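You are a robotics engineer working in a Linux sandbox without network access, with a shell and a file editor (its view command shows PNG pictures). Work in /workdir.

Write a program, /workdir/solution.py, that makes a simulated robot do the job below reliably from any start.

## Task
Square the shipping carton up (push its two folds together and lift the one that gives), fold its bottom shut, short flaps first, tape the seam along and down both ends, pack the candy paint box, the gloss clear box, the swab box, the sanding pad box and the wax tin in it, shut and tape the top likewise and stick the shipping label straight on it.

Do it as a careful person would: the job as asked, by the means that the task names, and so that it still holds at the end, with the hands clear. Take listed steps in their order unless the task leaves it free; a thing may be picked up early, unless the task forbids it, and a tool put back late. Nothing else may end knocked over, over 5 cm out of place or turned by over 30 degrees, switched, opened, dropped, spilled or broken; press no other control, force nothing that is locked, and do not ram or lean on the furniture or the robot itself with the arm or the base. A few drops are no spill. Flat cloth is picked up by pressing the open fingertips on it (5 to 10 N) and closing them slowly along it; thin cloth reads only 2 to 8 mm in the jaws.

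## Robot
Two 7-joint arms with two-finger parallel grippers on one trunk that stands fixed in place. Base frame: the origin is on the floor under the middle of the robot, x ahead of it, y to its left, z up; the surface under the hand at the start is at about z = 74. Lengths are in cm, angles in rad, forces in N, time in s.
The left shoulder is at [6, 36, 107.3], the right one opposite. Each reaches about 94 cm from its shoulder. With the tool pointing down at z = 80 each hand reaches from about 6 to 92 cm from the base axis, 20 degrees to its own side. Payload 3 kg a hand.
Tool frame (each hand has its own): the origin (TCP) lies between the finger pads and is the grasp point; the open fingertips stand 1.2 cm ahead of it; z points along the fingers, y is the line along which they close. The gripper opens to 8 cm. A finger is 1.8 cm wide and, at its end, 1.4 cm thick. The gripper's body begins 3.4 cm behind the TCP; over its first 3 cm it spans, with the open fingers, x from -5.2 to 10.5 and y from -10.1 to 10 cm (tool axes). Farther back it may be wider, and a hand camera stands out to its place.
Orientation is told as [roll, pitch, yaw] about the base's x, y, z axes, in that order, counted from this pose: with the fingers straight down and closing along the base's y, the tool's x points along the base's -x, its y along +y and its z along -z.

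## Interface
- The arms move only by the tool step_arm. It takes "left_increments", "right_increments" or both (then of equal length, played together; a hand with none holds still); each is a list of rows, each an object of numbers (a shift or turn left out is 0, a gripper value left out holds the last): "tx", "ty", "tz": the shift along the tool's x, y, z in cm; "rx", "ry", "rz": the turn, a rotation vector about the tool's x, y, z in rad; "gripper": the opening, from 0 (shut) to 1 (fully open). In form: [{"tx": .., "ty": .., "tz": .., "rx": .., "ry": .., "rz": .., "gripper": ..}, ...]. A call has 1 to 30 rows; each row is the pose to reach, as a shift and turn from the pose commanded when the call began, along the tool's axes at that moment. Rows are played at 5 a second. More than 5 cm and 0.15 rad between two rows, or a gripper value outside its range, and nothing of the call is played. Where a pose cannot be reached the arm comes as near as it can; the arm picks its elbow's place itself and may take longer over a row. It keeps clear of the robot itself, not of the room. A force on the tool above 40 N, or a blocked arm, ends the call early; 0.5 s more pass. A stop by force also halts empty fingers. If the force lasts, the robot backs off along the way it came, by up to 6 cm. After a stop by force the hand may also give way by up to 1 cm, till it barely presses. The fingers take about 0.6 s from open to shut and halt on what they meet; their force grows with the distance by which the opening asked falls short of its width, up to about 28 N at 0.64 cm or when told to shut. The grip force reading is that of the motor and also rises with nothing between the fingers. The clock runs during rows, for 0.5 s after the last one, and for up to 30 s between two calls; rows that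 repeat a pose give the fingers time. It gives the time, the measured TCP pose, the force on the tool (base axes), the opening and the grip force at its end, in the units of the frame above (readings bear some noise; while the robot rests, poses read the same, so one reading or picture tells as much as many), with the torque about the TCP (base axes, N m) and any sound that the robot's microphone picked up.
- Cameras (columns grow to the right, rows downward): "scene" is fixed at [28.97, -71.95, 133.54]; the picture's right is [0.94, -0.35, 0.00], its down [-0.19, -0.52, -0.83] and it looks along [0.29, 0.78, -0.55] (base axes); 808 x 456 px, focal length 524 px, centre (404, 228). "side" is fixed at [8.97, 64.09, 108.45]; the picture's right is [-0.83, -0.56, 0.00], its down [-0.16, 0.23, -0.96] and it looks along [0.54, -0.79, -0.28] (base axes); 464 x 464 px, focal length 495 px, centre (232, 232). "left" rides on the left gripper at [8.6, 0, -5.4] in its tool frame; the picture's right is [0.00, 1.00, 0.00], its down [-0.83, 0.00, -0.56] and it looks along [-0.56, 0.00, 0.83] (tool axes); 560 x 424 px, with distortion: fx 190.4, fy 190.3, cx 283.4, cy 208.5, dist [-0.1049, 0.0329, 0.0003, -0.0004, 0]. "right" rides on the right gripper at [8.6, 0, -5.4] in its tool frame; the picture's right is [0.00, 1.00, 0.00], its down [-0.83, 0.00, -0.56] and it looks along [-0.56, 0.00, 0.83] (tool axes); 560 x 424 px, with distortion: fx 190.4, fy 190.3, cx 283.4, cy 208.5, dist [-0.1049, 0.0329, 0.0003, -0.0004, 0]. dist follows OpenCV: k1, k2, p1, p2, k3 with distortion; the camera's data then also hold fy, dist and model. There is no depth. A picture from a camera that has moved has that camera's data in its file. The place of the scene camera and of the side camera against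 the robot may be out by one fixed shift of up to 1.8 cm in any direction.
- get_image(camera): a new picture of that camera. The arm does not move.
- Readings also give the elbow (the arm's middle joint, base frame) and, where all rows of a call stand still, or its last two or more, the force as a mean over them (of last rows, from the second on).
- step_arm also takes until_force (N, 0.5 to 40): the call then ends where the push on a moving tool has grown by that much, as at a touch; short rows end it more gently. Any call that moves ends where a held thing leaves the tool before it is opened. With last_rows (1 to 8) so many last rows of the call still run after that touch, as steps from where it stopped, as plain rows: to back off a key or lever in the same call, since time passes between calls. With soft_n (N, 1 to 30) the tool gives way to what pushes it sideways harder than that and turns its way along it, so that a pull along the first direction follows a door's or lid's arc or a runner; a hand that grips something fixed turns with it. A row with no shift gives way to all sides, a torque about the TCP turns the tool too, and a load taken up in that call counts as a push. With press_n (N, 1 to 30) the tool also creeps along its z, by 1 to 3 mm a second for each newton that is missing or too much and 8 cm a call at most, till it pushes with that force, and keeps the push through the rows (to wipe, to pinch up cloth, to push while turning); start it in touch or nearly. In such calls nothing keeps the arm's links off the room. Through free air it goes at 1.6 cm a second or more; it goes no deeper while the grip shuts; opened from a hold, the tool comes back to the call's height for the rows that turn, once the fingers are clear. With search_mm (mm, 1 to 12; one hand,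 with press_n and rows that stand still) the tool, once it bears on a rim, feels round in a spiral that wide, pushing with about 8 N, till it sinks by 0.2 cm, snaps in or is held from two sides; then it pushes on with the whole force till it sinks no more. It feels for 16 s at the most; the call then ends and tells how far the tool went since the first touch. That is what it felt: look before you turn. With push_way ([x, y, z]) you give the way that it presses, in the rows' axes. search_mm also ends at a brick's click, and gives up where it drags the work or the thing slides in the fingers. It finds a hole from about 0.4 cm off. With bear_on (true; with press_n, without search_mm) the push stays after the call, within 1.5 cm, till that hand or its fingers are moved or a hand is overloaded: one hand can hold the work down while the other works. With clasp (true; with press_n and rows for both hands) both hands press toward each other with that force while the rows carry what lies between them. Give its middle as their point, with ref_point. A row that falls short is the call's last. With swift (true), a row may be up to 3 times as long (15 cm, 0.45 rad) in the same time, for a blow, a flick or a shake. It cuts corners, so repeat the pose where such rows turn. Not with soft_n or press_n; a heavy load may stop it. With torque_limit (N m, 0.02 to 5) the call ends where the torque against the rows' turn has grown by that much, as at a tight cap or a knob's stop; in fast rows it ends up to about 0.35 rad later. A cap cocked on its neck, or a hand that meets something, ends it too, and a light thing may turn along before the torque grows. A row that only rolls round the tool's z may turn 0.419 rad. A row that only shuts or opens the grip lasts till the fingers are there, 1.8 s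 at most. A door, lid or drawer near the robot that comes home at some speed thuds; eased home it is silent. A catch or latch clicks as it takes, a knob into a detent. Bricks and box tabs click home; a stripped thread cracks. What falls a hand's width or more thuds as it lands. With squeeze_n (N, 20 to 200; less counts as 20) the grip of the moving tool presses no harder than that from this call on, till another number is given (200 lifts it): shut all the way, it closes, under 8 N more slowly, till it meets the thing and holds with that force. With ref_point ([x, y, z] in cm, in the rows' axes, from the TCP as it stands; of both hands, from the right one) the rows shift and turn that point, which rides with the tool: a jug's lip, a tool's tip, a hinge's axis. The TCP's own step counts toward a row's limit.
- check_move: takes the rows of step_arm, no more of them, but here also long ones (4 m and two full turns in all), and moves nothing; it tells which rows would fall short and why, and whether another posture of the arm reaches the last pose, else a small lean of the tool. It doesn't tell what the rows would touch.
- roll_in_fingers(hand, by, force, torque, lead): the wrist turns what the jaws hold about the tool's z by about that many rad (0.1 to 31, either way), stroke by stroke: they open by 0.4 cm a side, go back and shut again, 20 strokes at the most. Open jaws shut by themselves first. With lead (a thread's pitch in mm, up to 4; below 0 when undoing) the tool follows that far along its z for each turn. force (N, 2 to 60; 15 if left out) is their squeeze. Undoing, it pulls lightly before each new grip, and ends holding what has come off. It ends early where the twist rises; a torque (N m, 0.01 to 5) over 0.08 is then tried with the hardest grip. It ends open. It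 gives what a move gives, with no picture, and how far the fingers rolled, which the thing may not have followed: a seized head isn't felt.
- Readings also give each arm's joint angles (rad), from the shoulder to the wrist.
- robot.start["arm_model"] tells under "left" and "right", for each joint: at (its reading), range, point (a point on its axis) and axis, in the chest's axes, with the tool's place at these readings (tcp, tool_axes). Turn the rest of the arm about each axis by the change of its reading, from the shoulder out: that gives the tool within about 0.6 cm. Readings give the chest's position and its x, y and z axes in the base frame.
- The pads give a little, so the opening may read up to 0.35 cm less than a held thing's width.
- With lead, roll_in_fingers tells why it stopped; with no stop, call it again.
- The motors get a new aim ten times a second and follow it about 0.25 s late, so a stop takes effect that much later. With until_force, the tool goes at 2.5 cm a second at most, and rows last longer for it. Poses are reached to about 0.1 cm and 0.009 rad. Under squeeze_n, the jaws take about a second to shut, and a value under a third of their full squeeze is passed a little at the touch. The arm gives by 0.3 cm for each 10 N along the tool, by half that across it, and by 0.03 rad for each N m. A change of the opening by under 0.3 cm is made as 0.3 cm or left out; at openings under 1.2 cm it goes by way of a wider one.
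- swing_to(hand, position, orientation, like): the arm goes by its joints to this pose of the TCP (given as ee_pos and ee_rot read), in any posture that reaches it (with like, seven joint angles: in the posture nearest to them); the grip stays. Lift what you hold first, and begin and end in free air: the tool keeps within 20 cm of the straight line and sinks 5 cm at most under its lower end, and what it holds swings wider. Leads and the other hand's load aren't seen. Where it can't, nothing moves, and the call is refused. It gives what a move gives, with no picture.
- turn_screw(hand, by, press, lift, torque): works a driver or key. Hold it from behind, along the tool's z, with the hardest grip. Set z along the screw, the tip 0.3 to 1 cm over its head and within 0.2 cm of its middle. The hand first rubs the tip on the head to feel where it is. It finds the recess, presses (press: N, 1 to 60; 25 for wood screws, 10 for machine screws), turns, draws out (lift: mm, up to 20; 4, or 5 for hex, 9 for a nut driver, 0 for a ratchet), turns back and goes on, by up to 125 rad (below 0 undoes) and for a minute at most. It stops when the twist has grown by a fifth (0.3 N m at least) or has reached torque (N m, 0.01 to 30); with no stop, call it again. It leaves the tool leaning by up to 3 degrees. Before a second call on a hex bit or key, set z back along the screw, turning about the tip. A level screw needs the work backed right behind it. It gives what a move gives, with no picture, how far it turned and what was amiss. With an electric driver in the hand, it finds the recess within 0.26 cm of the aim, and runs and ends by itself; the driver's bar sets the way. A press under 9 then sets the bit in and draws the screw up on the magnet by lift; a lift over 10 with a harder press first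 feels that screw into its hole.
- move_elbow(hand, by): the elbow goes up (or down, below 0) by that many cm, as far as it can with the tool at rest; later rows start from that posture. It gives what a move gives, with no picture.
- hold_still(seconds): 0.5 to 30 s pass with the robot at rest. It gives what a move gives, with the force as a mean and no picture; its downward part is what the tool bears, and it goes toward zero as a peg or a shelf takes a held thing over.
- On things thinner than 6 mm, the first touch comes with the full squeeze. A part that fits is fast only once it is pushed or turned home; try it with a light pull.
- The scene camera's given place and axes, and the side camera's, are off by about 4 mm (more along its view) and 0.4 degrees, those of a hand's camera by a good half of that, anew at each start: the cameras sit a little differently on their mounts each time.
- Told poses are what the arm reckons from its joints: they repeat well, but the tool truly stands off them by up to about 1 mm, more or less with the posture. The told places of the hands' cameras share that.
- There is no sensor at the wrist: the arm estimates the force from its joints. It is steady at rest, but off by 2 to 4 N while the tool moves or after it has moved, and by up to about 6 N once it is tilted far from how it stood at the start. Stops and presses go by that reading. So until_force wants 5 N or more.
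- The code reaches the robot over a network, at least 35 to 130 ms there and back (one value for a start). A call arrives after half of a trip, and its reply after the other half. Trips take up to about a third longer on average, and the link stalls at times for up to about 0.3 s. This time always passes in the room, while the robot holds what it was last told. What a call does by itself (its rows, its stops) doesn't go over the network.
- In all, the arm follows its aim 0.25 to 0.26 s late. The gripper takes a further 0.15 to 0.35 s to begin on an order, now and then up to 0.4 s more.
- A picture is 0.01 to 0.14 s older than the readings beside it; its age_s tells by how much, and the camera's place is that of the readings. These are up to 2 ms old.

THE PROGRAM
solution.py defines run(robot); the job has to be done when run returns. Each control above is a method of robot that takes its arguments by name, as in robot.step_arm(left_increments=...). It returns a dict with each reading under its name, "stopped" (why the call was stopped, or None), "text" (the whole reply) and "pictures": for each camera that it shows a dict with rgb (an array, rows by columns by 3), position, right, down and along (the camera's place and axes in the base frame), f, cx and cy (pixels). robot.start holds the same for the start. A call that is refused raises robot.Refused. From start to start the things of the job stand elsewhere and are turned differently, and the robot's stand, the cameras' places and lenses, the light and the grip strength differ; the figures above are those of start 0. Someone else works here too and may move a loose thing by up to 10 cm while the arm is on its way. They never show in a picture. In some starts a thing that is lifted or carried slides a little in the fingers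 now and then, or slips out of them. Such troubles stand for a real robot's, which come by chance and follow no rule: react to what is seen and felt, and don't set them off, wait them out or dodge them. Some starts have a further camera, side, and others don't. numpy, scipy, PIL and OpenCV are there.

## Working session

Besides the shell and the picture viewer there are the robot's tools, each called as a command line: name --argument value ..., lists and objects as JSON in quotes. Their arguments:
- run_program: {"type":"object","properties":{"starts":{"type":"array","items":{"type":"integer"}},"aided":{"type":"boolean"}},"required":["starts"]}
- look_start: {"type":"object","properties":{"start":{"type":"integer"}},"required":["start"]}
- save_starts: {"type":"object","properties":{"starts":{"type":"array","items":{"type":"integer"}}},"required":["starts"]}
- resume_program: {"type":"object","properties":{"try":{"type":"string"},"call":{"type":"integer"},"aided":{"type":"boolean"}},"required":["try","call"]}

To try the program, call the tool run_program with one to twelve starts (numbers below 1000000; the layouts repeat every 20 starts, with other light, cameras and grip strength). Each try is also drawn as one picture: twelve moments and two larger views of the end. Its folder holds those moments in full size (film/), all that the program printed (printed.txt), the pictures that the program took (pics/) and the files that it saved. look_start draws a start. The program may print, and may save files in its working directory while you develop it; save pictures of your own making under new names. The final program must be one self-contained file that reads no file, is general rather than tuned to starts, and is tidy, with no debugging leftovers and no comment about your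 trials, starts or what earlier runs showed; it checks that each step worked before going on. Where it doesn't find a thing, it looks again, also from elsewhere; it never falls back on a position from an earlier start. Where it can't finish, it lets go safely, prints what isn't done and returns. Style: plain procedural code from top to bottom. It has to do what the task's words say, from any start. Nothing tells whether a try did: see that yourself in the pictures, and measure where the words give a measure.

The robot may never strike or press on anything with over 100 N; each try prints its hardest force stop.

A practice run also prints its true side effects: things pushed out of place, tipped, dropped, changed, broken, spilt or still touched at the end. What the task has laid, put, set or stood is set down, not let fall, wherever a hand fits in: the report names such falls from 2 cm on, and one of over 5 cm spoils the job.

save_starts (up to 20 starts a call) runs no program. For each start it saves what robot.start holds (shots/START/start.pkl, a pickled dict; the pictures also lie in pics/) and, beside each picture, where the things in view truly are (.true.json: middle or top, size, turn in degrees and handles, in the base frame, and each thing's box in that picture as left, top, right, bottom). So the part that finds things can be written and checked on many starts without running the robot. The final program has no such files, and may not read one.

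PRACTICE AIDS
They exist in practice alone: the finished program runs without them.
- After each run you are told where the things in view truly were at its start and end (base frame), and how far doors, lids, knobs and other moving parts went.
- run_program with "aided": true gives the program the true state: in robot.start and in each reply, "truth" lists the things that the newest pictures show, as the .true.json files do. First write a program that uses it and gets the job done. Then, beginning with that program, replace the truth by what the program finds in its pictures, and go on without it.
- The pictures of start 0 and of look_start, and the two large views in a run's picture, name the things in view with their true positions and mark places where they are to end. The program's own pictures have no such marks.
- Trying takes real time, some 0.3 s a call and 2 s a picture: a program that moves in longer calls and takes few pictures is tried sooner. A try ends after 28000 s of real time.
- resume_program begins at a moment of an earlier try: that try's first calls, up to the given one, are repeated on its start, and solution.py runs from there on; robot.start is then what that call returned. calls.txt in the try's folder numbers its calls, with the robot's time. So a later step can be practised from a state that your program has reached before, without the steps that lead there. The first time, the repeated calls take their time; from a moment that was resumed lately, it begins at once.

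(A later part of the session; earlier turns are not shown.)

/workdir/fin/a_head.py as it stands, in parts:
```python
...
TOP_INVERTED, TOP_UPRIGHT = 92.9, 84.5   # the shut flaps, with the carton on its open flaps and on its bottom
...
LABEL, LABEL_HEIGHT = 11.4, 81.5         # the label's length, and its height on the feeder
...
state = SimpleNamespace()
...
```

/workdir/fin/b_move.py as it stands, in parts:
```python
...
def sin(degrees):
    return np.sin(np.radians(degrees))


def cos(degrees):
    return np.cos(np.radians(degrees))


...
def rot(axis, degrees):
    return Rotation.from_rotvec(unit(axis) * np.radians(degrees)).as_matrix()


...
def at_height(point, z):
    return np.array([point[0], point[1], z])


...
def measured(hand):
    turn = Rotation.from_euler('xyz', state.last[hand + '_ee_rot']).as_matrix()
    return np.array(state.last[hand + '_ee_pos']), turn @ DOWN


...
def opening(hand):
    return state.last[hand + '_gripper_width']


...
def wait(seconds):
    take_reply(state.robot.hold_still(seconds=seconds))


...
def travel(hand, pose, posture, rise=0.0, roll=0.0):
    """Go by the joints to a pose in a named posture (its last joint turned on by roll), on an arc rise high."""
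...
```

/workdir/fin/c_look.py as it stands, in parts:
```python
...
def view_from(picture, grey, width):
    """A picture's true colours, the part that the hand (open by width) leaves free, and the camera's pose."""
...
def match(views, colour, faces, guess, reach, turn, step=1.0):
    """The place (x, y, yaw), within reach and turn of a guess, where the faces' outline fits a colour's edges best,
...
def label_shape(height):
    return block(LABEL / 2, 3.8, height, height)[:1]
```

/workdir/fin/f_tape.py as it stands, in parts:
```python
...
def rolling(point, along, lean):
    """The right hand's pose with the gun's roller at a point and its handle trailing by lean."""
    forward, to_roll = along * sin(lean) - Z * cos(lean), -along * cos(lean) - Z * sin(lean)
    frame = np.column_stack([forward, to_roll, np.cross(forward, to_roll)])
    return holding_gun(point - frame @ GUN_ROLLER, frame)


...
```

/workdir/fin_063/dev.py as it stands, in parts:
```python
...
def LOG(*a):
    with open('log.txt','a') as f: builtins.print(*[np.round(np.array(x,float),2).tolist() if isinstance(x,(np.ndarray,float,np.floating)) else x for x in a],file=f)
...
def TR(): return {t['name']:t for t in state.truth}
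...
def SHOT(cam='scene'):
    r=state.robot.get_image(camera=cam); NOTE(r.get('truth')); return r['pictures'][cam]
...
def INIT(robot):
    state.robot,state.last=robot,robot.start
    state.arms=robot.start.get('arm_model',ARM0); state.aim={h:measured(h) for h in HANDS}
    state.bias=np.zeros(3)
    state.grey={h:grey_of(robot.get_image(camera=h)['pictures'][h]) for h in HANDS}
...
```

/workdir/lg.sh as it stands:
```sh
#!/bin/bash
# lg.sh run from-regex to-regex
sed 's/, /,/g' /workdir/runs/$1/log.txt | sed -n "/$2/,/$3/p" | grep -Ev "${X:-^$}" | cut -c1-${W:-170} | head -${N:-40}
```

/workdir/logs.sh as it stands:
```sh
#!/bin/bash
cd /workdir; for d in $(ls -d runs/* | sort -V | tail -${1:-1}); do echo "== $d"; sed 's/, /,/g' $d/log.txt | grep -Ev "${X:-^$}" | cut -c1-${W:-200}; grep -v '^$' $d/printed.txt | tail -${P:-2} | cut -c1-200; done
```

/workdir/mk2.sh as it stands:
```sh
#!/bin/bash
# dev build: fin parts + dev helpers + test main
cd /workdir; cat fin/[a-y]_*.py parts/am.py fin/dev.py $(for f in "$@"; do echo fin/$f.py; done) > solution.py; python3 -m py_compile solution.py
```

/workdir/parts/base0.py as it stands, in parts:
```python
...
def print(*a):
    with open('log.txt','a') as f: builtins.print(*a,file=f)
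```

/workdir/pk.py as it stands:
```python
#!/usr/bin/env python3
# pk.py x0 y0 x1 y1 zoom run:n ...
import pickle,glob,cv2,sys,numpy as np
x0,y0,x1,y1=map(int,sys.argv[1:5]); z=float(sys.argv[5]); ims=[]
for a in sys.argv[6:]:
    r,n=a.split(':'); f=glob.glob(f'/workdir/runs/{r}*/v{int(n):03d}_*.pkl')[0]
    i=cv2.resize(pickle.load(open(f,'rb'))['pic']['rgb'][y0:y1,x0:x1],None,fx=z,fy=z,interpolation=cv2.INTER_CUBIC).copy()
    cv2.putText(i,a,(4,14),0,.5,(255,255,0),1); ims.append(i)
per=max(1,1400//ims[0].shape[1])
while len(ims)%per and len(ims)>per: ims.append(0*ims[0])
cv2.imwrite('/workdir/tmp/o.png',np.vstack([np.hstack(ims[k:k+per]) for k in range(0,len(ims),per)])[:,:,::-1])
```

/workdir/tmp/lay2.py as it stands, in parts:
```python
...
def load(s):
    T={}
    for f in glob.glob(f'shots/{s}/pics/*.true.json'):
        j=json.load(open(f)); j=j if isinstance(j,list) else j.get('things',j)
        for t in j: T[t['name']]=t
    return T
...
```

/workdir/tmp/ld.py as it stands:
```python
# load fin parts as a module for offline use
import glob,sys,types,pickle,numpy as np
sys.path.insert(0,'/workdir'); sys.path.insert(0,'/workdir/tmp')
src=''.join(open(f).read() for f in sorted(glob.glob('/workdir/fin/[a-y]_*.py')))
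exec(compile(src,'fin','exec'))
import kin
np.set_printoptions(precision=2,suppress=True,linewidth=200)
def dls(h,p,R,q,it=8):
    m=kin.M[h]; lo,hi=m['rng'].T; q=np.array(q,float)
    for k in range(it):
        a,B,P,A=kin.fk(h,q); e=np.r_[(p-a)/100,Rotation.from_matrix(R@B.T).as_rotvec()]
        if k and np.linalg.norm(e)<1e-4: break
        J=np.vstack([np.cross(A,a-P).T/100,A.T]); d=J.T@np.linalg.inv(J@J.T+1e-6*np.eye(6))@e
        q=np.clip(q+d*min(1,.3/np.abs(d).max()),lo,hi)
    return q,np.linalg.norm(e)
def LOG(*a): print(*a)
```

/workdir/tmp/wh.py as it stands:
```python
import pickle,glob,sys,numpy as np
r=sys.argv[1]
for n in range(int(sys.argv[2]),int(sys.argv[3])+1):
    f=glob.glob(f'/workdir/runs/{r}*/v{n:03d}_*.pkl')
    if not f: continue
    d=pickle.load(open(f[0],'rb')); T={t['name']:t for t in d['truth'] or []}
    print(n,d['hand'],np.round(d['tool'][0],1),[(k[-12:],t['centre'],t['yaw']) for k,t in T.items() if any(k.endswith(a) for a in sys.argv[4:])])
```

View /workdir/tmp/o.png

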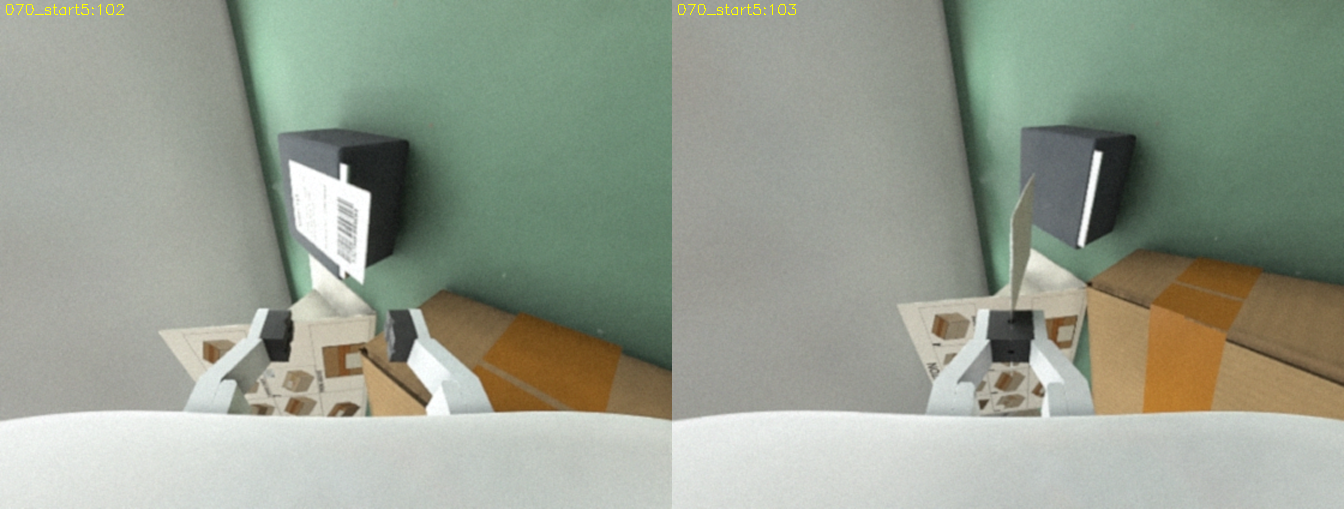

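```bash
cd /workdir; sed -i "s/t\['yaw'\])/t.get('yaw'))/" tmp/wh.py; python3 tmp/wh.py 070_start5 99 106 "right wall" "back wall" "shipping carton"; python3 tmp/wh.py 070_start4 100 107 "right wall" "back wall" "shipping carton"; ls runs/070_start5 | grep -v pkl; tail -32 runs/070_start5/calls.txt | head -3 | cut -c1-200
```

```text
99 left [4.22e+01 1.00e-01 1.13e+02] [('pping carton', [59.5, -9.7, 79.2], -80.0), ('n right wall', [53.0, -23.1, 79.2], None), ('on back wall', [42.4, -12.4, 79.2], None)]
100 right [ 46.2 -22.6 113. ] [('pping carton', [59.5, -9.7, 79.2], -80.0), ('n right wall', [53.0, -23.1, 79.2], None), ('on back wall', [42.4, -12.4, 79.2], None)]
101 right [ 69.6 -28.5 100. ] [('pping carton', [59.5, -9.7, 79.2], -80.0), ('n right wall', [53.0, -23.1, 79.2], None)]
102 right [ 58.9 -27.   87.5] [('pping carton', [59.6, -9.4, 79.2], -81.0), ('n right wall', [53.0, -22.7, 79.2], None), ('on back wall', [42.5, -12.0, 79.2], None)]
103 right [ 59.1 -27.1  96.6] [('pping carton', [62.2, -9.4, 79.2], -80.0), ('n right wall', [55.7, -22.7, 79.2], None), ('on back wall', [45.1, -12.1, 79.2], None)]
104 left [4.22e+01 1.00e-01 1.13e+02] [('pping carton', [62.2, -9.4, 79.2], -80.0), ('on back wall', [45.1, -12.1, 79.2], None), ('n right wall', [55.7, -22.7, 79.2], None)]
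105 left [ 42.2   0.2 113. ] [('pping carton', [62.3, -9.5, 79.2], -80.0), ('n right wall', [55.8, -22.9, 79.2], None), ('on back wall', [45.1, -12.3, 79.3], None)]
106 right [ 46.2 -22.5 113. ] [('pping carton', [62.3, -9.5, 79.2], -80.0), ('n right wall', [55.8, -22.9, 79.2], None), ('on back wall', [45.1, -12.3, 79.3], None)]
100 left [ 42.2   0.2 113. ] [('pping carton', [59.1, -8.6, 79.2], -80.0), ('n right wall', [52.7, -22.2, 79.2], None), ('on back wall', [42.1, -11.8, 79.2], None)]
101 right [ 46.2 -22.5 113. ] [('pping carton', [59.1, -8.6, 79.2], -80.0), ('n right wall', [52.7, -22.2, 79.2], None), ('on back wall', [42.1, -11.8, 79.2], None)]
102 right [ 69.6 -28.5 100. ] [('pping carton', [59.1, -8.6, 79.2], -80.0), ('n right wall', [52.7, -22.2, 79.2], None)]
103 right [ 59.  -25.9  87.4] [('pping carton', [59.2, -8.4, 79.2], -80.0), ('n right wall', [52.7, -22.0, 79.2], None)]
104 right [ 58.7 -25.9  96.6] [('pping carton', [62.5, -8.7, 79.2], -83.0), ('n right wall', [55.4, -22.0, 79.2], None), ('on back wall', [45.3, -11.1, 79.2], None)]
105 left [ 42.2   0.2 113. ] [('pping carton', [62.5, -8.7, 79.2], -83.0), ('on back wall', [45.3, -11.1, 79.2], None), ('n right wall', [55.4, -22.0, 79.2], None)]
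106 left [4.23e+01 1.00e-01 1.13e+02] [('n right wall', [55.4, -22.2, 79.2], None), ('on back wall', [45.3, -11.3, 79.2], None)]
107 right [ 46.2 -22.5 113. ] [('n right wall', [55.4, -22.2, 79.2], None), ('on back wall', [45.3, -11.3, 79.2], None)]
calls.txt
film
film.png
log.txt
pics
printed.txt
solution.py
594 1158.9 s step_arm
595 1162.3 s step_arm
596 1165.1 s step_arm
```

```bash
cd /workdir; for s in 0 1 2 4 5; do echo "= $s"; W=330 N=60 X='^ v|^hold|^ match|^##' ./lg.sh 070_start$s "## pack the candy" "## fold the top" | sed 's/ R\[.*//'; done
```

```text
= 0
set L[1.4,-2.6,1.8]
!! stopped in row 9 (left hand): the force on the tool changed by as much as was asked; the commanded pose now lies on the row's line,as far along as the tool got []
set L[1.6,-0.1,1.9]
set L[0.8,-2.0,1.0]
!! stopped in row 8 (left hand): the force on the tool changed by as much as was asked; the commanded pose now lies on the row's line,as far along as the tool got []
set L[-1.0,-2.9,4.3]
set L[0.9,-1.6,1.0]
= 1
set L[1.2,0.0,2.5]
set L[-1.0,3.3,0.2]
!! stopped in row 1 (left hand): the arm was blocked (forearm on something outside); the commanded pose is now the measured one []
set L[0.4,0.1,2.4]
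set L[0.0,-1.1,0.7]
set L[0.1,0.0,1.6]
= 2
set L[-0.7,-0.3,1.1]
!! stopped in row 11 (left hand): the arm was blocked (forearm on something outside); the commanded pose is now the measured one []
set L[1.1,-0.5,-2.2]
set L[0.4,0.7,2.3]
set L[-0.4,0.9,0.9]
set L[-0.4,0.4,0.4]
= 4
set L[-0.6,-0.2,1.0]
!! stopped in row 5 (left hand): the held thing left the tool; the commanded pose is now the measured one []
EXC follow:raise Trouble('a move ended early: ' + (stop or 'o < move:return follow([{hand: pose}],**options) < pack:move('left',above_board) < attempt:step(*arguments) Trouble('a move ended early: stopped in row 5 (left hand): the held thing left the tool; the commanded pose is now the measured one')
    638.3 left [55.76,23.53,95.59] [0.1,0.05,0.14,2.33,-0.01,0.75,-3.14] w6.43 right [46.19,-22.52,113.01] [0.22,-0.42,0.09,2.35,0.04,1.21,-0.92] w5.99 L[-1.9,-0.3,0.6]
set L[-0.3,-0.6,0.9]
set L[-0.8,-2.3,1.0]
set L[-0.5,-1.2,1.4]
set L[0.1,-0.9,0.1]
= 5
set L[-0.8,0.7,1.1]
!! stopped in row 11 (left hand): the arm was blocked (forearm on something outside); the commanded pose is now the measured one []
set L[0.2,1.4,-4.9]
set L[-1.6,1.6,0.8]
set L[0.1,1.2,1.2]
set L[1.0,1.6,1.6]
```

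```bash
cd /workdir; W=200 N=30 ./lg.sh 070_start6 "## tape the bottom" "## end"; ls runs/070_start6/*.pkl | sed -n '22,34p' | xargs -n1 basename | tr '\n' ' '
```

```text
## tape the bottom 277.0 call  
 v22 the carton all [51.2,-9.3,8.8] q .22 .24 .34 err [-0.2,0.4,-0.4] [89.5] bB=49 fB=48 lB=88 rB=91 rT=-0
 hover [0.0,-1.41,-1.18] 0.58
held L[-1.3,2.8,18.7] R[0.4,0.4,0.2]
 v24 the tape gun ('hub up',0) [41.4,-48.7,8.0] q .41 .72 .41 .15 .14 .22 .20 .25 .24 
 v25 the tape gun near [41.0,-48.5,8.0] q .90 err [0.2,0.3,-0.0]
hub [0.25,-0.03] 0.85 2.21 [-0.2,-0.0,0.0]
hub [0.47,-0.16] 0.76 2.21 [-0.2,0.1,-0.1]
 v28 the tape gun ('hub down',-120) [72.0,-30.1,13.7] q .22 .15 .29 .34 .22 .27 .19 .15 .18 err [2.6,-0.6,-71.3]
 v29 the tape gun near [67.8,-26.1,-94.2] q .43 err [-1.6,3.4,0.8]
 v30 the tape gun near [68.7,-16.8,-103.3] q .39 err [-0.7,12.7,-8.3]
EXC close_in:raise Trouble(name + ' was lost from sight') < grip_gun_from_above:place = close_in('the tape gun','right',hover,* < carry_gun:place = grip_gun_from_above(place,attitude,way, < tidy_gun:c
    361.2 left [47.97,35.99,105.99] [0.02,-0.38,-0.02,2.5,-0.01,1.02,0.01] w5.59 right [67.65,-28.49,91.35] [0.05,0.41,0.07,1.94,-0.04,0.8,-1.35] w4.37 L[-0.2,-1.1,0.9] R[1.2,-0.1,1.1] thud
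## tape the bottom 371.1 call  thud
 v32 the carton all [51.2,-8.9,9.4] q .24 .26 .36 err [-0.1,0.4,-0.5] [89.4] bB=53 fB=53 lB=88 rB=91 rT=-0
 hover [0.03,-1.41,-0.47] 0.48
held L[-2.7,0.6,15.7] R[1.2,1.1,1.1]
 v34 the tape gun ('hub down',-120) [72.0,-30.1,13.8] q .22 .15 .29 .34 .23 .26 .20 .15 .18 
 v35 the tape gun ('hub down',-120) [72.0,-29.9,13.8] q .22 .15 .28 .35 .26 .26 .20 .15 .19 
 v36 the tape gun near [65.7,-20.9,-90.0] q .29 err [-3.7,8.6,5.0]
EXC close_in:raise Trouble(name + ' was lost from sight') < grip_gun_from_above:place = close_in('the tape gun','right',hover,* < carry_gun:place = grip_gun_from_above(place,attitude,way, < tidy_gun:c
    410.6 left [49.51,1.31,94.3] [0.44,0.13,0.23,2.36,0.61,0.41,-1.25] w5.54 right [71.41,-32.15,91.39] [0.04,0.5,0.02,1.78,-0.02,0.86,-1.22] w4.37 L[-1.4,-0.2,17.2] R[-1.2,0.1,0.7] 
## tape the bottom 423.4 call  
 v38 the carton all [51.0,-8.4,9.5] q .24 .26 .35 err [-0.2,0.3,-0.2] [89.2] bB=53 fB=53 lB=88 rB=91 rT=-0
 hover [0.06,-1.37,-0.47] 0.48
held L[-0.4,-1.8,17.1] R[-0.1,-0.6,0.5]
 v40 the tape gun ('hub down',-120) [72.1,-30.1,13.6] q .22 .15 .29 .34 .26 .27 .20 .15 .18 
 v41 the tape gun ('hub down',-120) [72.0,-30.1,13.9] q .22 .15 .29 .33 .23 .27 .19 .15 .18 
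 v42 the tape gun near [67.2,-26.2,-90.1] q .40 err [-2.2,3.3,4.9]
 v43 the tape gun near [67.2,-16.6,-92.1] q .28 err [-2.2,12.9,2.9]
v022_tapebotto_right.pkl v023_tapebotto_left.pkl v024_tapebotto_right.pkl v025_tapebotto_right.pkl v026_tapebotto_right.pkl v027_tapebotto_right.pkl v028_tapebotto_right.pkl v029_tapebotto_right.pkl v030_tapebotto_right.pkl v031_tapebotto_left.pkl v032_tapebotto_right.pkl v033_tapebotto_left.pkl v034_tapebotto_right.pkl 
```

```bash
cd /workdir; ./pk.py 0 0 560 424 1.2 070_start6:28 070_start6:29; sed -n '/^14[0-9] /p;/^15[0-9] /p;/^13[0-9] /p' runs/070_start6/calls.txt | awk '{printf "%s@%s:%s ",$1,$2,substr($4,1,5)}'; python3 - <<'E'
import pickle,glob
d=pickle.load(open(glob.glob('/workdir/runs/070_start6/v028*')[0],'rb'))
print([t for t in d['truth'] if 'gun' in t['name']])
E
```

```text
130@311.2:swing 131@313.2:swing 132@314.7:step_ 133@314.8:get_i 134@318.9:step_ 135@321.3:step_ 136@321.4:get_i 137@323.7:step_ 138@323.8:get_i 139@325.4:swing 140@326.4:step_ 141@327.8:step_ 142@329.5:swing 143@331.1:swing 144@334.2:step_ 145@335.9:swing 146@337.9:swing 147@339.7:swing 148@341.2:swing 149@342.8:swing 150@344.4:swing 151@345.5:swing 152@348.2:step_ 153@348.3:get_i 154@355.7:swing 155@357.9:swing 156@359.2:step_ 157@359.3:get_i 158@361.2:step_ 159@361.3:get_i [{'name': 'red tape gun', 'centre': [67.1, -37.3, 81.2], 'size': [30.7, 12.5, 5.8], 'yaw': -95.0, 'tilt': 143, 'foot_top_z': [69.5, 93.0], 'handles': [[69.4, -29.5, 86.2]]}]
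```

View /workdir/tmp/o.png

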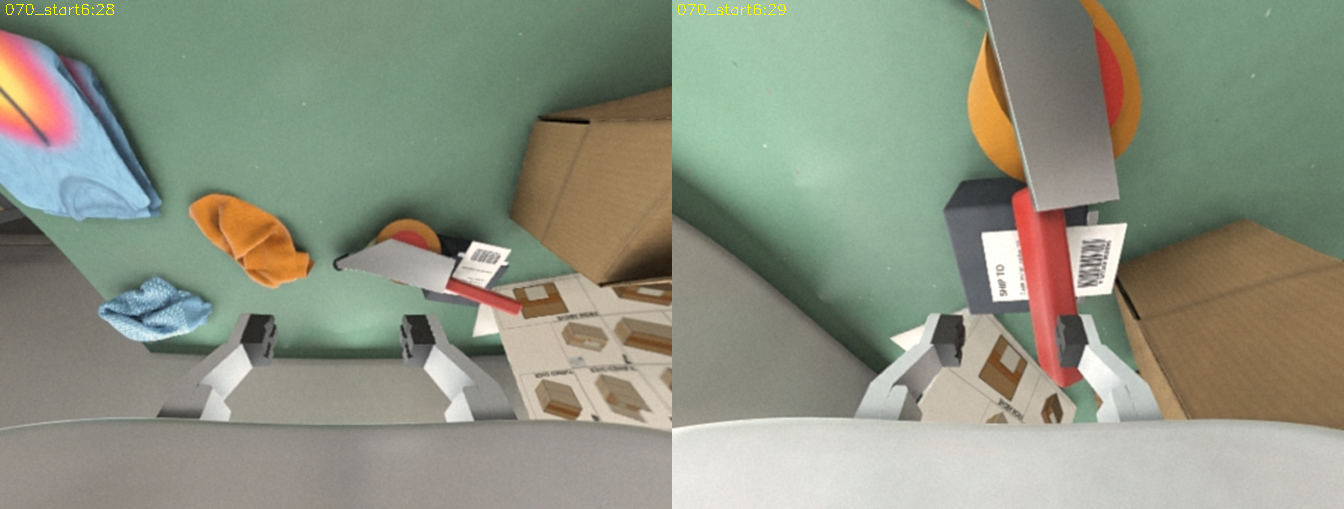

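```bash
cd /workdir; cat > fin/t2.py <<'E'
def GUN(tag):
    SHOT(); g=TR().get('red tape gun'); LOG('gun',tag,state.last['time_s'],state.last['stopped'],measured('right')[0],opening('right'),g and (g['centre'],g['yaw'],g['tilt']),state.heard); state.heard=''
def main(robot):
    INIT(robot); GUN('start')
    along=rot(Z,8.8)@Y
    real=swing
    def sw(*a):
        try: real(*a)
        except Trouble as e: LOG(e); GUN('stop'); wait(2); GUN('later'); raise
        GUN('hop')
    globals()['swing']=sw
    travel('right', rolling(np.array([51.2,-9.3,89.9])-18*along,along,42), 'taping high', rise=7)
E
./mk2.sh t2
```

```text
(no output)
```

resume_program --try "070_start6" --call 138 --aided true

```text
start 6: the program ran to its end; ended at 329 s after 7 calls; force stops 0; side effects: pk carton back bottom is still touched; pk carton front bottom is still touched; picture: runs/071_start6/film.png
truly, at the start (base frame, cm): shipping carton middle [46.6, -7.7, 74.2], turned -93.0 degrees; candy paint box middle [41.4, 23.6, 76.7], turned 3.0 degrees; shipping carton inside top [42.2, -7.5, 82.8], turned -93.0 degrees; gloss clear box middle [57.4, 24.4, 76.7], turned 3.0 degrees; swab box middle [40.4, 13.6, 75.9], turned 3.0 degrees; sanding pad box middle [51.7, 14.1, 76.3], turned 3.0 degrees; wax tin middle [62.1, 14.6, 76.1], turned -87.0 degrees; shipping label middle [68.8, -28.1, 81.5], turned -102.0 degrees; goods board middle [50.7, 18.5, 74.4], turned -87.0 degrees; label feeder middle [71.3, -28.6, 77.7], turned -102.0 degrees; shipping carton back top flap middle [55.2, -25.1, 75.2], turned to 0.0 degrees (shut 90.0, open 0.0); shipping carton right top flap middle [54.7, -28.6, 74.5], turned to -0.0 degrees (shut 90.0, open 0.0); shipping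 carton front top flap middle [56.0, -8.1, 74.2], turned to 0.0 degrees (shut 90.0, open 0.0); shipping carton left top flap middle [55.8, -4.6, 74.9], turned to 0.0 degrees (shut 90.0, open 0.0); carton leaflet middle [84.7, 4.0, 87.3], turned -78.0 degrees; shipping carton back wall middle [45.9, -24.7, 75.2], turned to 178.0 degrees (shut 90.0, open 0.0)
truly, at the end (base frame, cm): shipping carton middle [42.7, -11.1, 87.7], turned -81.0 degrees; candy paint box middle [41.4, 23.6, 76.7], turned 3.0 degrees; shipping carton inside top [51.3, -9.7, 92.1], turned -81.0 degrees; gloss clear box middle [57.4, 24.4, 76.7], turned 3.0 degrees; swab box middle [40.4, 13.6, 75.9], turned 3.0 degrees; sanding pad box middle [51.7, 14.1, 76.3], turned 3.0 degrees; wax tin middle [62.1, 14.6, 76.1], turned -87.0 degrees; shipping label middle [68.8, -28.1, 81.5], turned -102.0 degrees; shipping carton left bottom flap middle [50.0, -2.0, 92.4], turned to 89.6 degrees (shut 90.0, open 0.0); shipping carton left wall middle [49.4, 2.3, 87.6], turned to 89.5 degrees (shut 90.0, open 0.0); shipping carton front bottom flap middle [47.0, -10.4, 92.9], turned to 87.6 degrees (shut 90.0, open 0.0); shipping carton back bottom flap middle [55.6, -9.1, 92.9], turned to 87.5 degrees (shut 90.0, open 0.0); shipping carton back wall middle [59.9, -8.4, 87.7], turned to 90.5 degrees (shut 90.0, open 0.0); shipping carton left top flap middle [49.4, 2.3, 78.6], turned to 0.0 degrees (shut 90.0, open 0.0); shipping carton right bottom flap middle [52.6, -17.5, 92.3], turned to 91.1 degrees (shut 90.0, open 0.0); red tape gun middle [54.3, -47.4, 76.9], turned -7.0 degrees
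truly, parts that move: shipping carton back top flap turns from 90 (shut) to 0 (open) degrees: 0 at the start, 0 to 1.5 on the way, 1.4 at the end; shipping carton right top flap turns from 90 (shut) to 0 (open) degrees: -0 at the start, -0 to -0 on the way, -0 at the end; shipping carton front top flap turns from 90 (shut) to 0 (open) degrees: 0 at the start, -0.4 to 0.6 on the way, 0.3 at the end; shipping carton left top flap turns from 90 (shut) to 0 (open) degrees: 0 at the start, 0 to 0 on the way, 0 at the end; shipping carton back wall turns from 90 (shut) to 0 (open) degrees: 178 at the start, 45 to 178 on the way, 90.5 at the end; shipping carton right wall turns from 90 (shut) to 0 (open) degrees: 2 at the start, 2 to 135 on the way, 89.5 at the end; shipping carton left bottom flap turns from 90 (shut) to 0 (open) degrees: 0 at the start, 0 to 140.1 on the way, 89.6 at the end; shipping carton front bottom flap turns from 90 (shut) to 0 (open) degrees: 0 at the start, 0 to 90.3 on the way, 87.6 at the end
```

```bash
cd /workdir; ./logs.sh 1
```

```text
== runs/071_start6
gun start 323.8 None [45.9,-47.72,89.66] 2.21 ([49.8,-45.4,88.7],8.0,2) 
a swing ended early: stopped (right hand): the held thing left the tool; the commanded pose is now the measured one
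gun stop 325.8 stopped (right hand): the held thing left the tool; the commanded pose is now the measured one [47.41,-46.85,94.23] 0.0 ([54.3,-47.4,76.9],-7.0,0) 
gun later 328.6 None [47.42,-46.82,94.15] 0.0 ([54.3,-47.4,76.9],-7.0,0) 
EXC swing:raise Trouble('a swing ended early: ' + state.last < sw:try: real(*a) < travel:swing(hand,arm_pose(hand,joints)[0],joints) < main:travel('right',rolling(np.array([51.2,-9.3,89.9]) Trouble('a
    328.6 left [49.55,0.81,94.59] [0.4,0.13,0.27,2.35,0.58,0.42,-1.24] w5.56 right [47.42,-46.82,94.15] [-2.19,0.7,1.47,2.73,-1.6,0.07,-2.05] w0.0 L[-0.4,-0.3,8.2] R[0.9,1.0,1.5] 
long,along,42),'taping high',rise=7)
    ~~~~~~^^^^^^^^^^^^^^^^^^^^^^^^^^^^^^^^^^^^^^^^^^^^^^^^^^^^^^^^^^^^^^^^^^^^^^^^^^^^^^^^^^^^^^^
  File "solution.py",line 288,in travel
    swing(hand,arm_pose(hand,joints)[0],joints)
    ~~~~~^^^^^^^^^^^^^^^^^^^^^^^^^^^^^^^^^^^^^^^^^
  File "solution.py",line 1440,in sw
    try: real(*a)
         ~~~~^^^^
  File "solution.py",line 264,in swing
    raise Trouble('a swing ended early: ' + state.last['stopped'])
<run_path>.Trouble: a swing ended early: stopped (right hand): the held thing left the tool; the commanded pose is now the measured one
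## end 328.6
```

```bash
cd /workdir; grep -h "^held" runs/070_start[01245]/log.txt | sed 's/ R.*//' | tr '\n' ' '; echo; W=260 N=12 ./lg.sh 070_start1 "## tape the top" "hub"; grep -h "label end" runs/070*/log.txt | cut -c1-60
```

```text
held L[1.3,0.7,16.7] held L[2.9,-1.5,17.5] held L[0.0,-1.4,13.2] held L[-2.8,0.2,16.5] held L[-1.1,0.9,16.4] held L[-2.5,0.1,15.3] held L[-0.5,-0.4,16.4] held L[-2.6,0.0,15.9] held L[-1.8,1.6,15.8] held L[-0.1,1.2,15.0] held L[-0.9,1.7,15.8] 
## tape the top 859.8 call  
 v81 the carton all [50.5,-10.2,7.2] q .24 .26 .45 err [-0.2,-0.2,-0.1] [91.7] bT=50 fT=50 lT=89 rB=90 rT=89
 hover [0.06,0.16,0.0] 0.53
!! stopped in row 8 (left hand): the force on the tool passed its limit at 40 N (the readings are from after the stop); the commanded pose is now the measured one []
EXC follow:raise Trouble('a move ended early: ' + (stop or 'o < move:return follow([{hand: pose}],**options) < hold_flaps:move('left',tip_at(spot - Z * 0.4,holding),step < tape_seam:hold_flaps(place,top) Trouble('a move ended early: stopped in row 8 (left hand
    877.4 left [49.34,-0.26,86.41] [0.42,0.34,0.29,2.31,0.71,0.27,-1.43] w5.6 right [48.02,-44.0,105.95] [-0.04,-0.35,-0.14,2.47,-0.06,1.02,-0.14] w7.98 L[-1.0,-2.2,3.1] R[2.4,-0.8,-0.8] 
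## tape the top 886.5 call  
 v84 the carton all [50.5,-10.2,7.2] q .24 .26 .44 err [-0.2,-0.2,-0.1] [91.7] bT=51 fT=50 lT=89 rB=90 rT=89
 hover [0.06,0.22,0.0] 0.53
held L[-2.8,0.2,16.5] R[1.4,0.1,-0.9]
 v86 the tape gun ('hub up',0) [41.2,-46.5,-2.4] q .34 .72 .41 .11 .19 .20 .17 .25 .27 
 label end [-4.0, -2.4, 0.0] yaw -0.5 tilt 0 z [84.5, 84.5] 
 label end [-4.3, -2.5, 0.0] yaw -0.3 tilt 0 z [84.5, 84.5] 
 label end [-6.6, -1.1, 0.0] yaw 0.4 tilt 0 z [84.5, 84.5] L
 label end [-6.3, -1.4, 0.0] yaw -1.5 tilt 0 z [84.5, 84.5] 
```

```bash
cd /workdir; cat > tmp/k30.py <<'E'
exec(open('/workdir/tmp/ld.py').read())
def LOG_MATCH(*a): pass
for r in '070_start0','070_start2','070_start4','070_start5':
    fs=sorted(glob.glob(f'/workdir/runs/{r}/v*sticklabe_left.pkl')); d=pickle.load(open(fs[-2],'rb'))
    T={t['name']:t for t in d['truth']}; lab=T['shipping label']
    log=open(f'/workdir/runs/{r}/log.txt').read().split('## stick')[-1].split('\n')[1]
    place=np.array(eval(log.split('all ')[1].split(' q')[0])); across,along,_=rot(Z,place[2]).T
    end=at_height(place,TOP_UPRIGHT)+along*3.3-across*4.3; tcp=end+(LABEL-1)*(Z*sin(50)-along*cos(50))+Z*5
    for tilt in 45,51,57:
        F=np.column_stack([along*cos(tilt)-Z*sin(tilt),-across,along*sin(tilt)+Z*cos(tilt)])
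        v=view_from(d['pic'],d['grey'],6); v.position,v.frame=(v.position-tcp)@F,F.T@v.frame
        s,q=match([v],'white',label_shape(0),(4.7,0,0),3,25,.5)
        print(r,fs[-2][-23:-19],tilt,s,round(q,2),'true',(np.array(lab['centre'])-tcp)@F,round(lab['yaw']-place[2],1),lab['tilt'])
E
python3 tmp/k30.py; ./pk.py 100 0 460 300 1.9 070_start5:104 070_start4:105
```

```text
070_start0 v094 45 [ 5.08 -0.19 -0.26] 0.62 true [ 5.09  0.09 -0.38] -1.1 51
070_start0 v094 51 [ 5.33 -0.31 -1.05] 0.63 true [5.1  0.09 0.15] -1.1 51
070_start0 v094 57 [ 5.86 -0.44 -2.09] 0.48 true [5.06 0.09 0.69] -1.1 51
070_start2 v094 45 [4.79 0.38 0.52] 0.63 true [ 5.17 -0.08 -0.16] 0.4 51
070_start2 v094 51 [ 5.04  0.25 -0.78] 0.63 true [ 5.16 -0.08  0.38] 0.4 51
070_start2 v094 57 [ 5.42  0.12 -1.57] 0.5 true [ 5.09 -0.08  0.92] 0.4 51
070_start4 v105 45 [ 6.45 -0.78 -2.35] 0.65 true [ 6.47 -0.92 -0.27] -2.0 51
070_start4 v105 51 [ 6.83 -0.97 -3.4 ] 0.54 true [ 6.47 -0.92  0.41] -2.0 51
070_start4 v105 57 [ 6.36 -1.03 -3.92] 0.42 true [ 6.39 -0.92  1.08] -2.0 51
070_start5 v104 45 [ 5.92 -0.47 -1.57] 0.64 true [ 5.96 -0.34 -0.35] -1.8 52
070_start5 v104 51 [ 6.14 -0.59 -2.88] 0.61 true [ 5.97 -0.34  0.27] -1.8 52
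070_start5 v104 57 [ 6.89 -0.78 -3.66] 0.47 true [ 5.91 -0.34  0.89] -1.8 52
```

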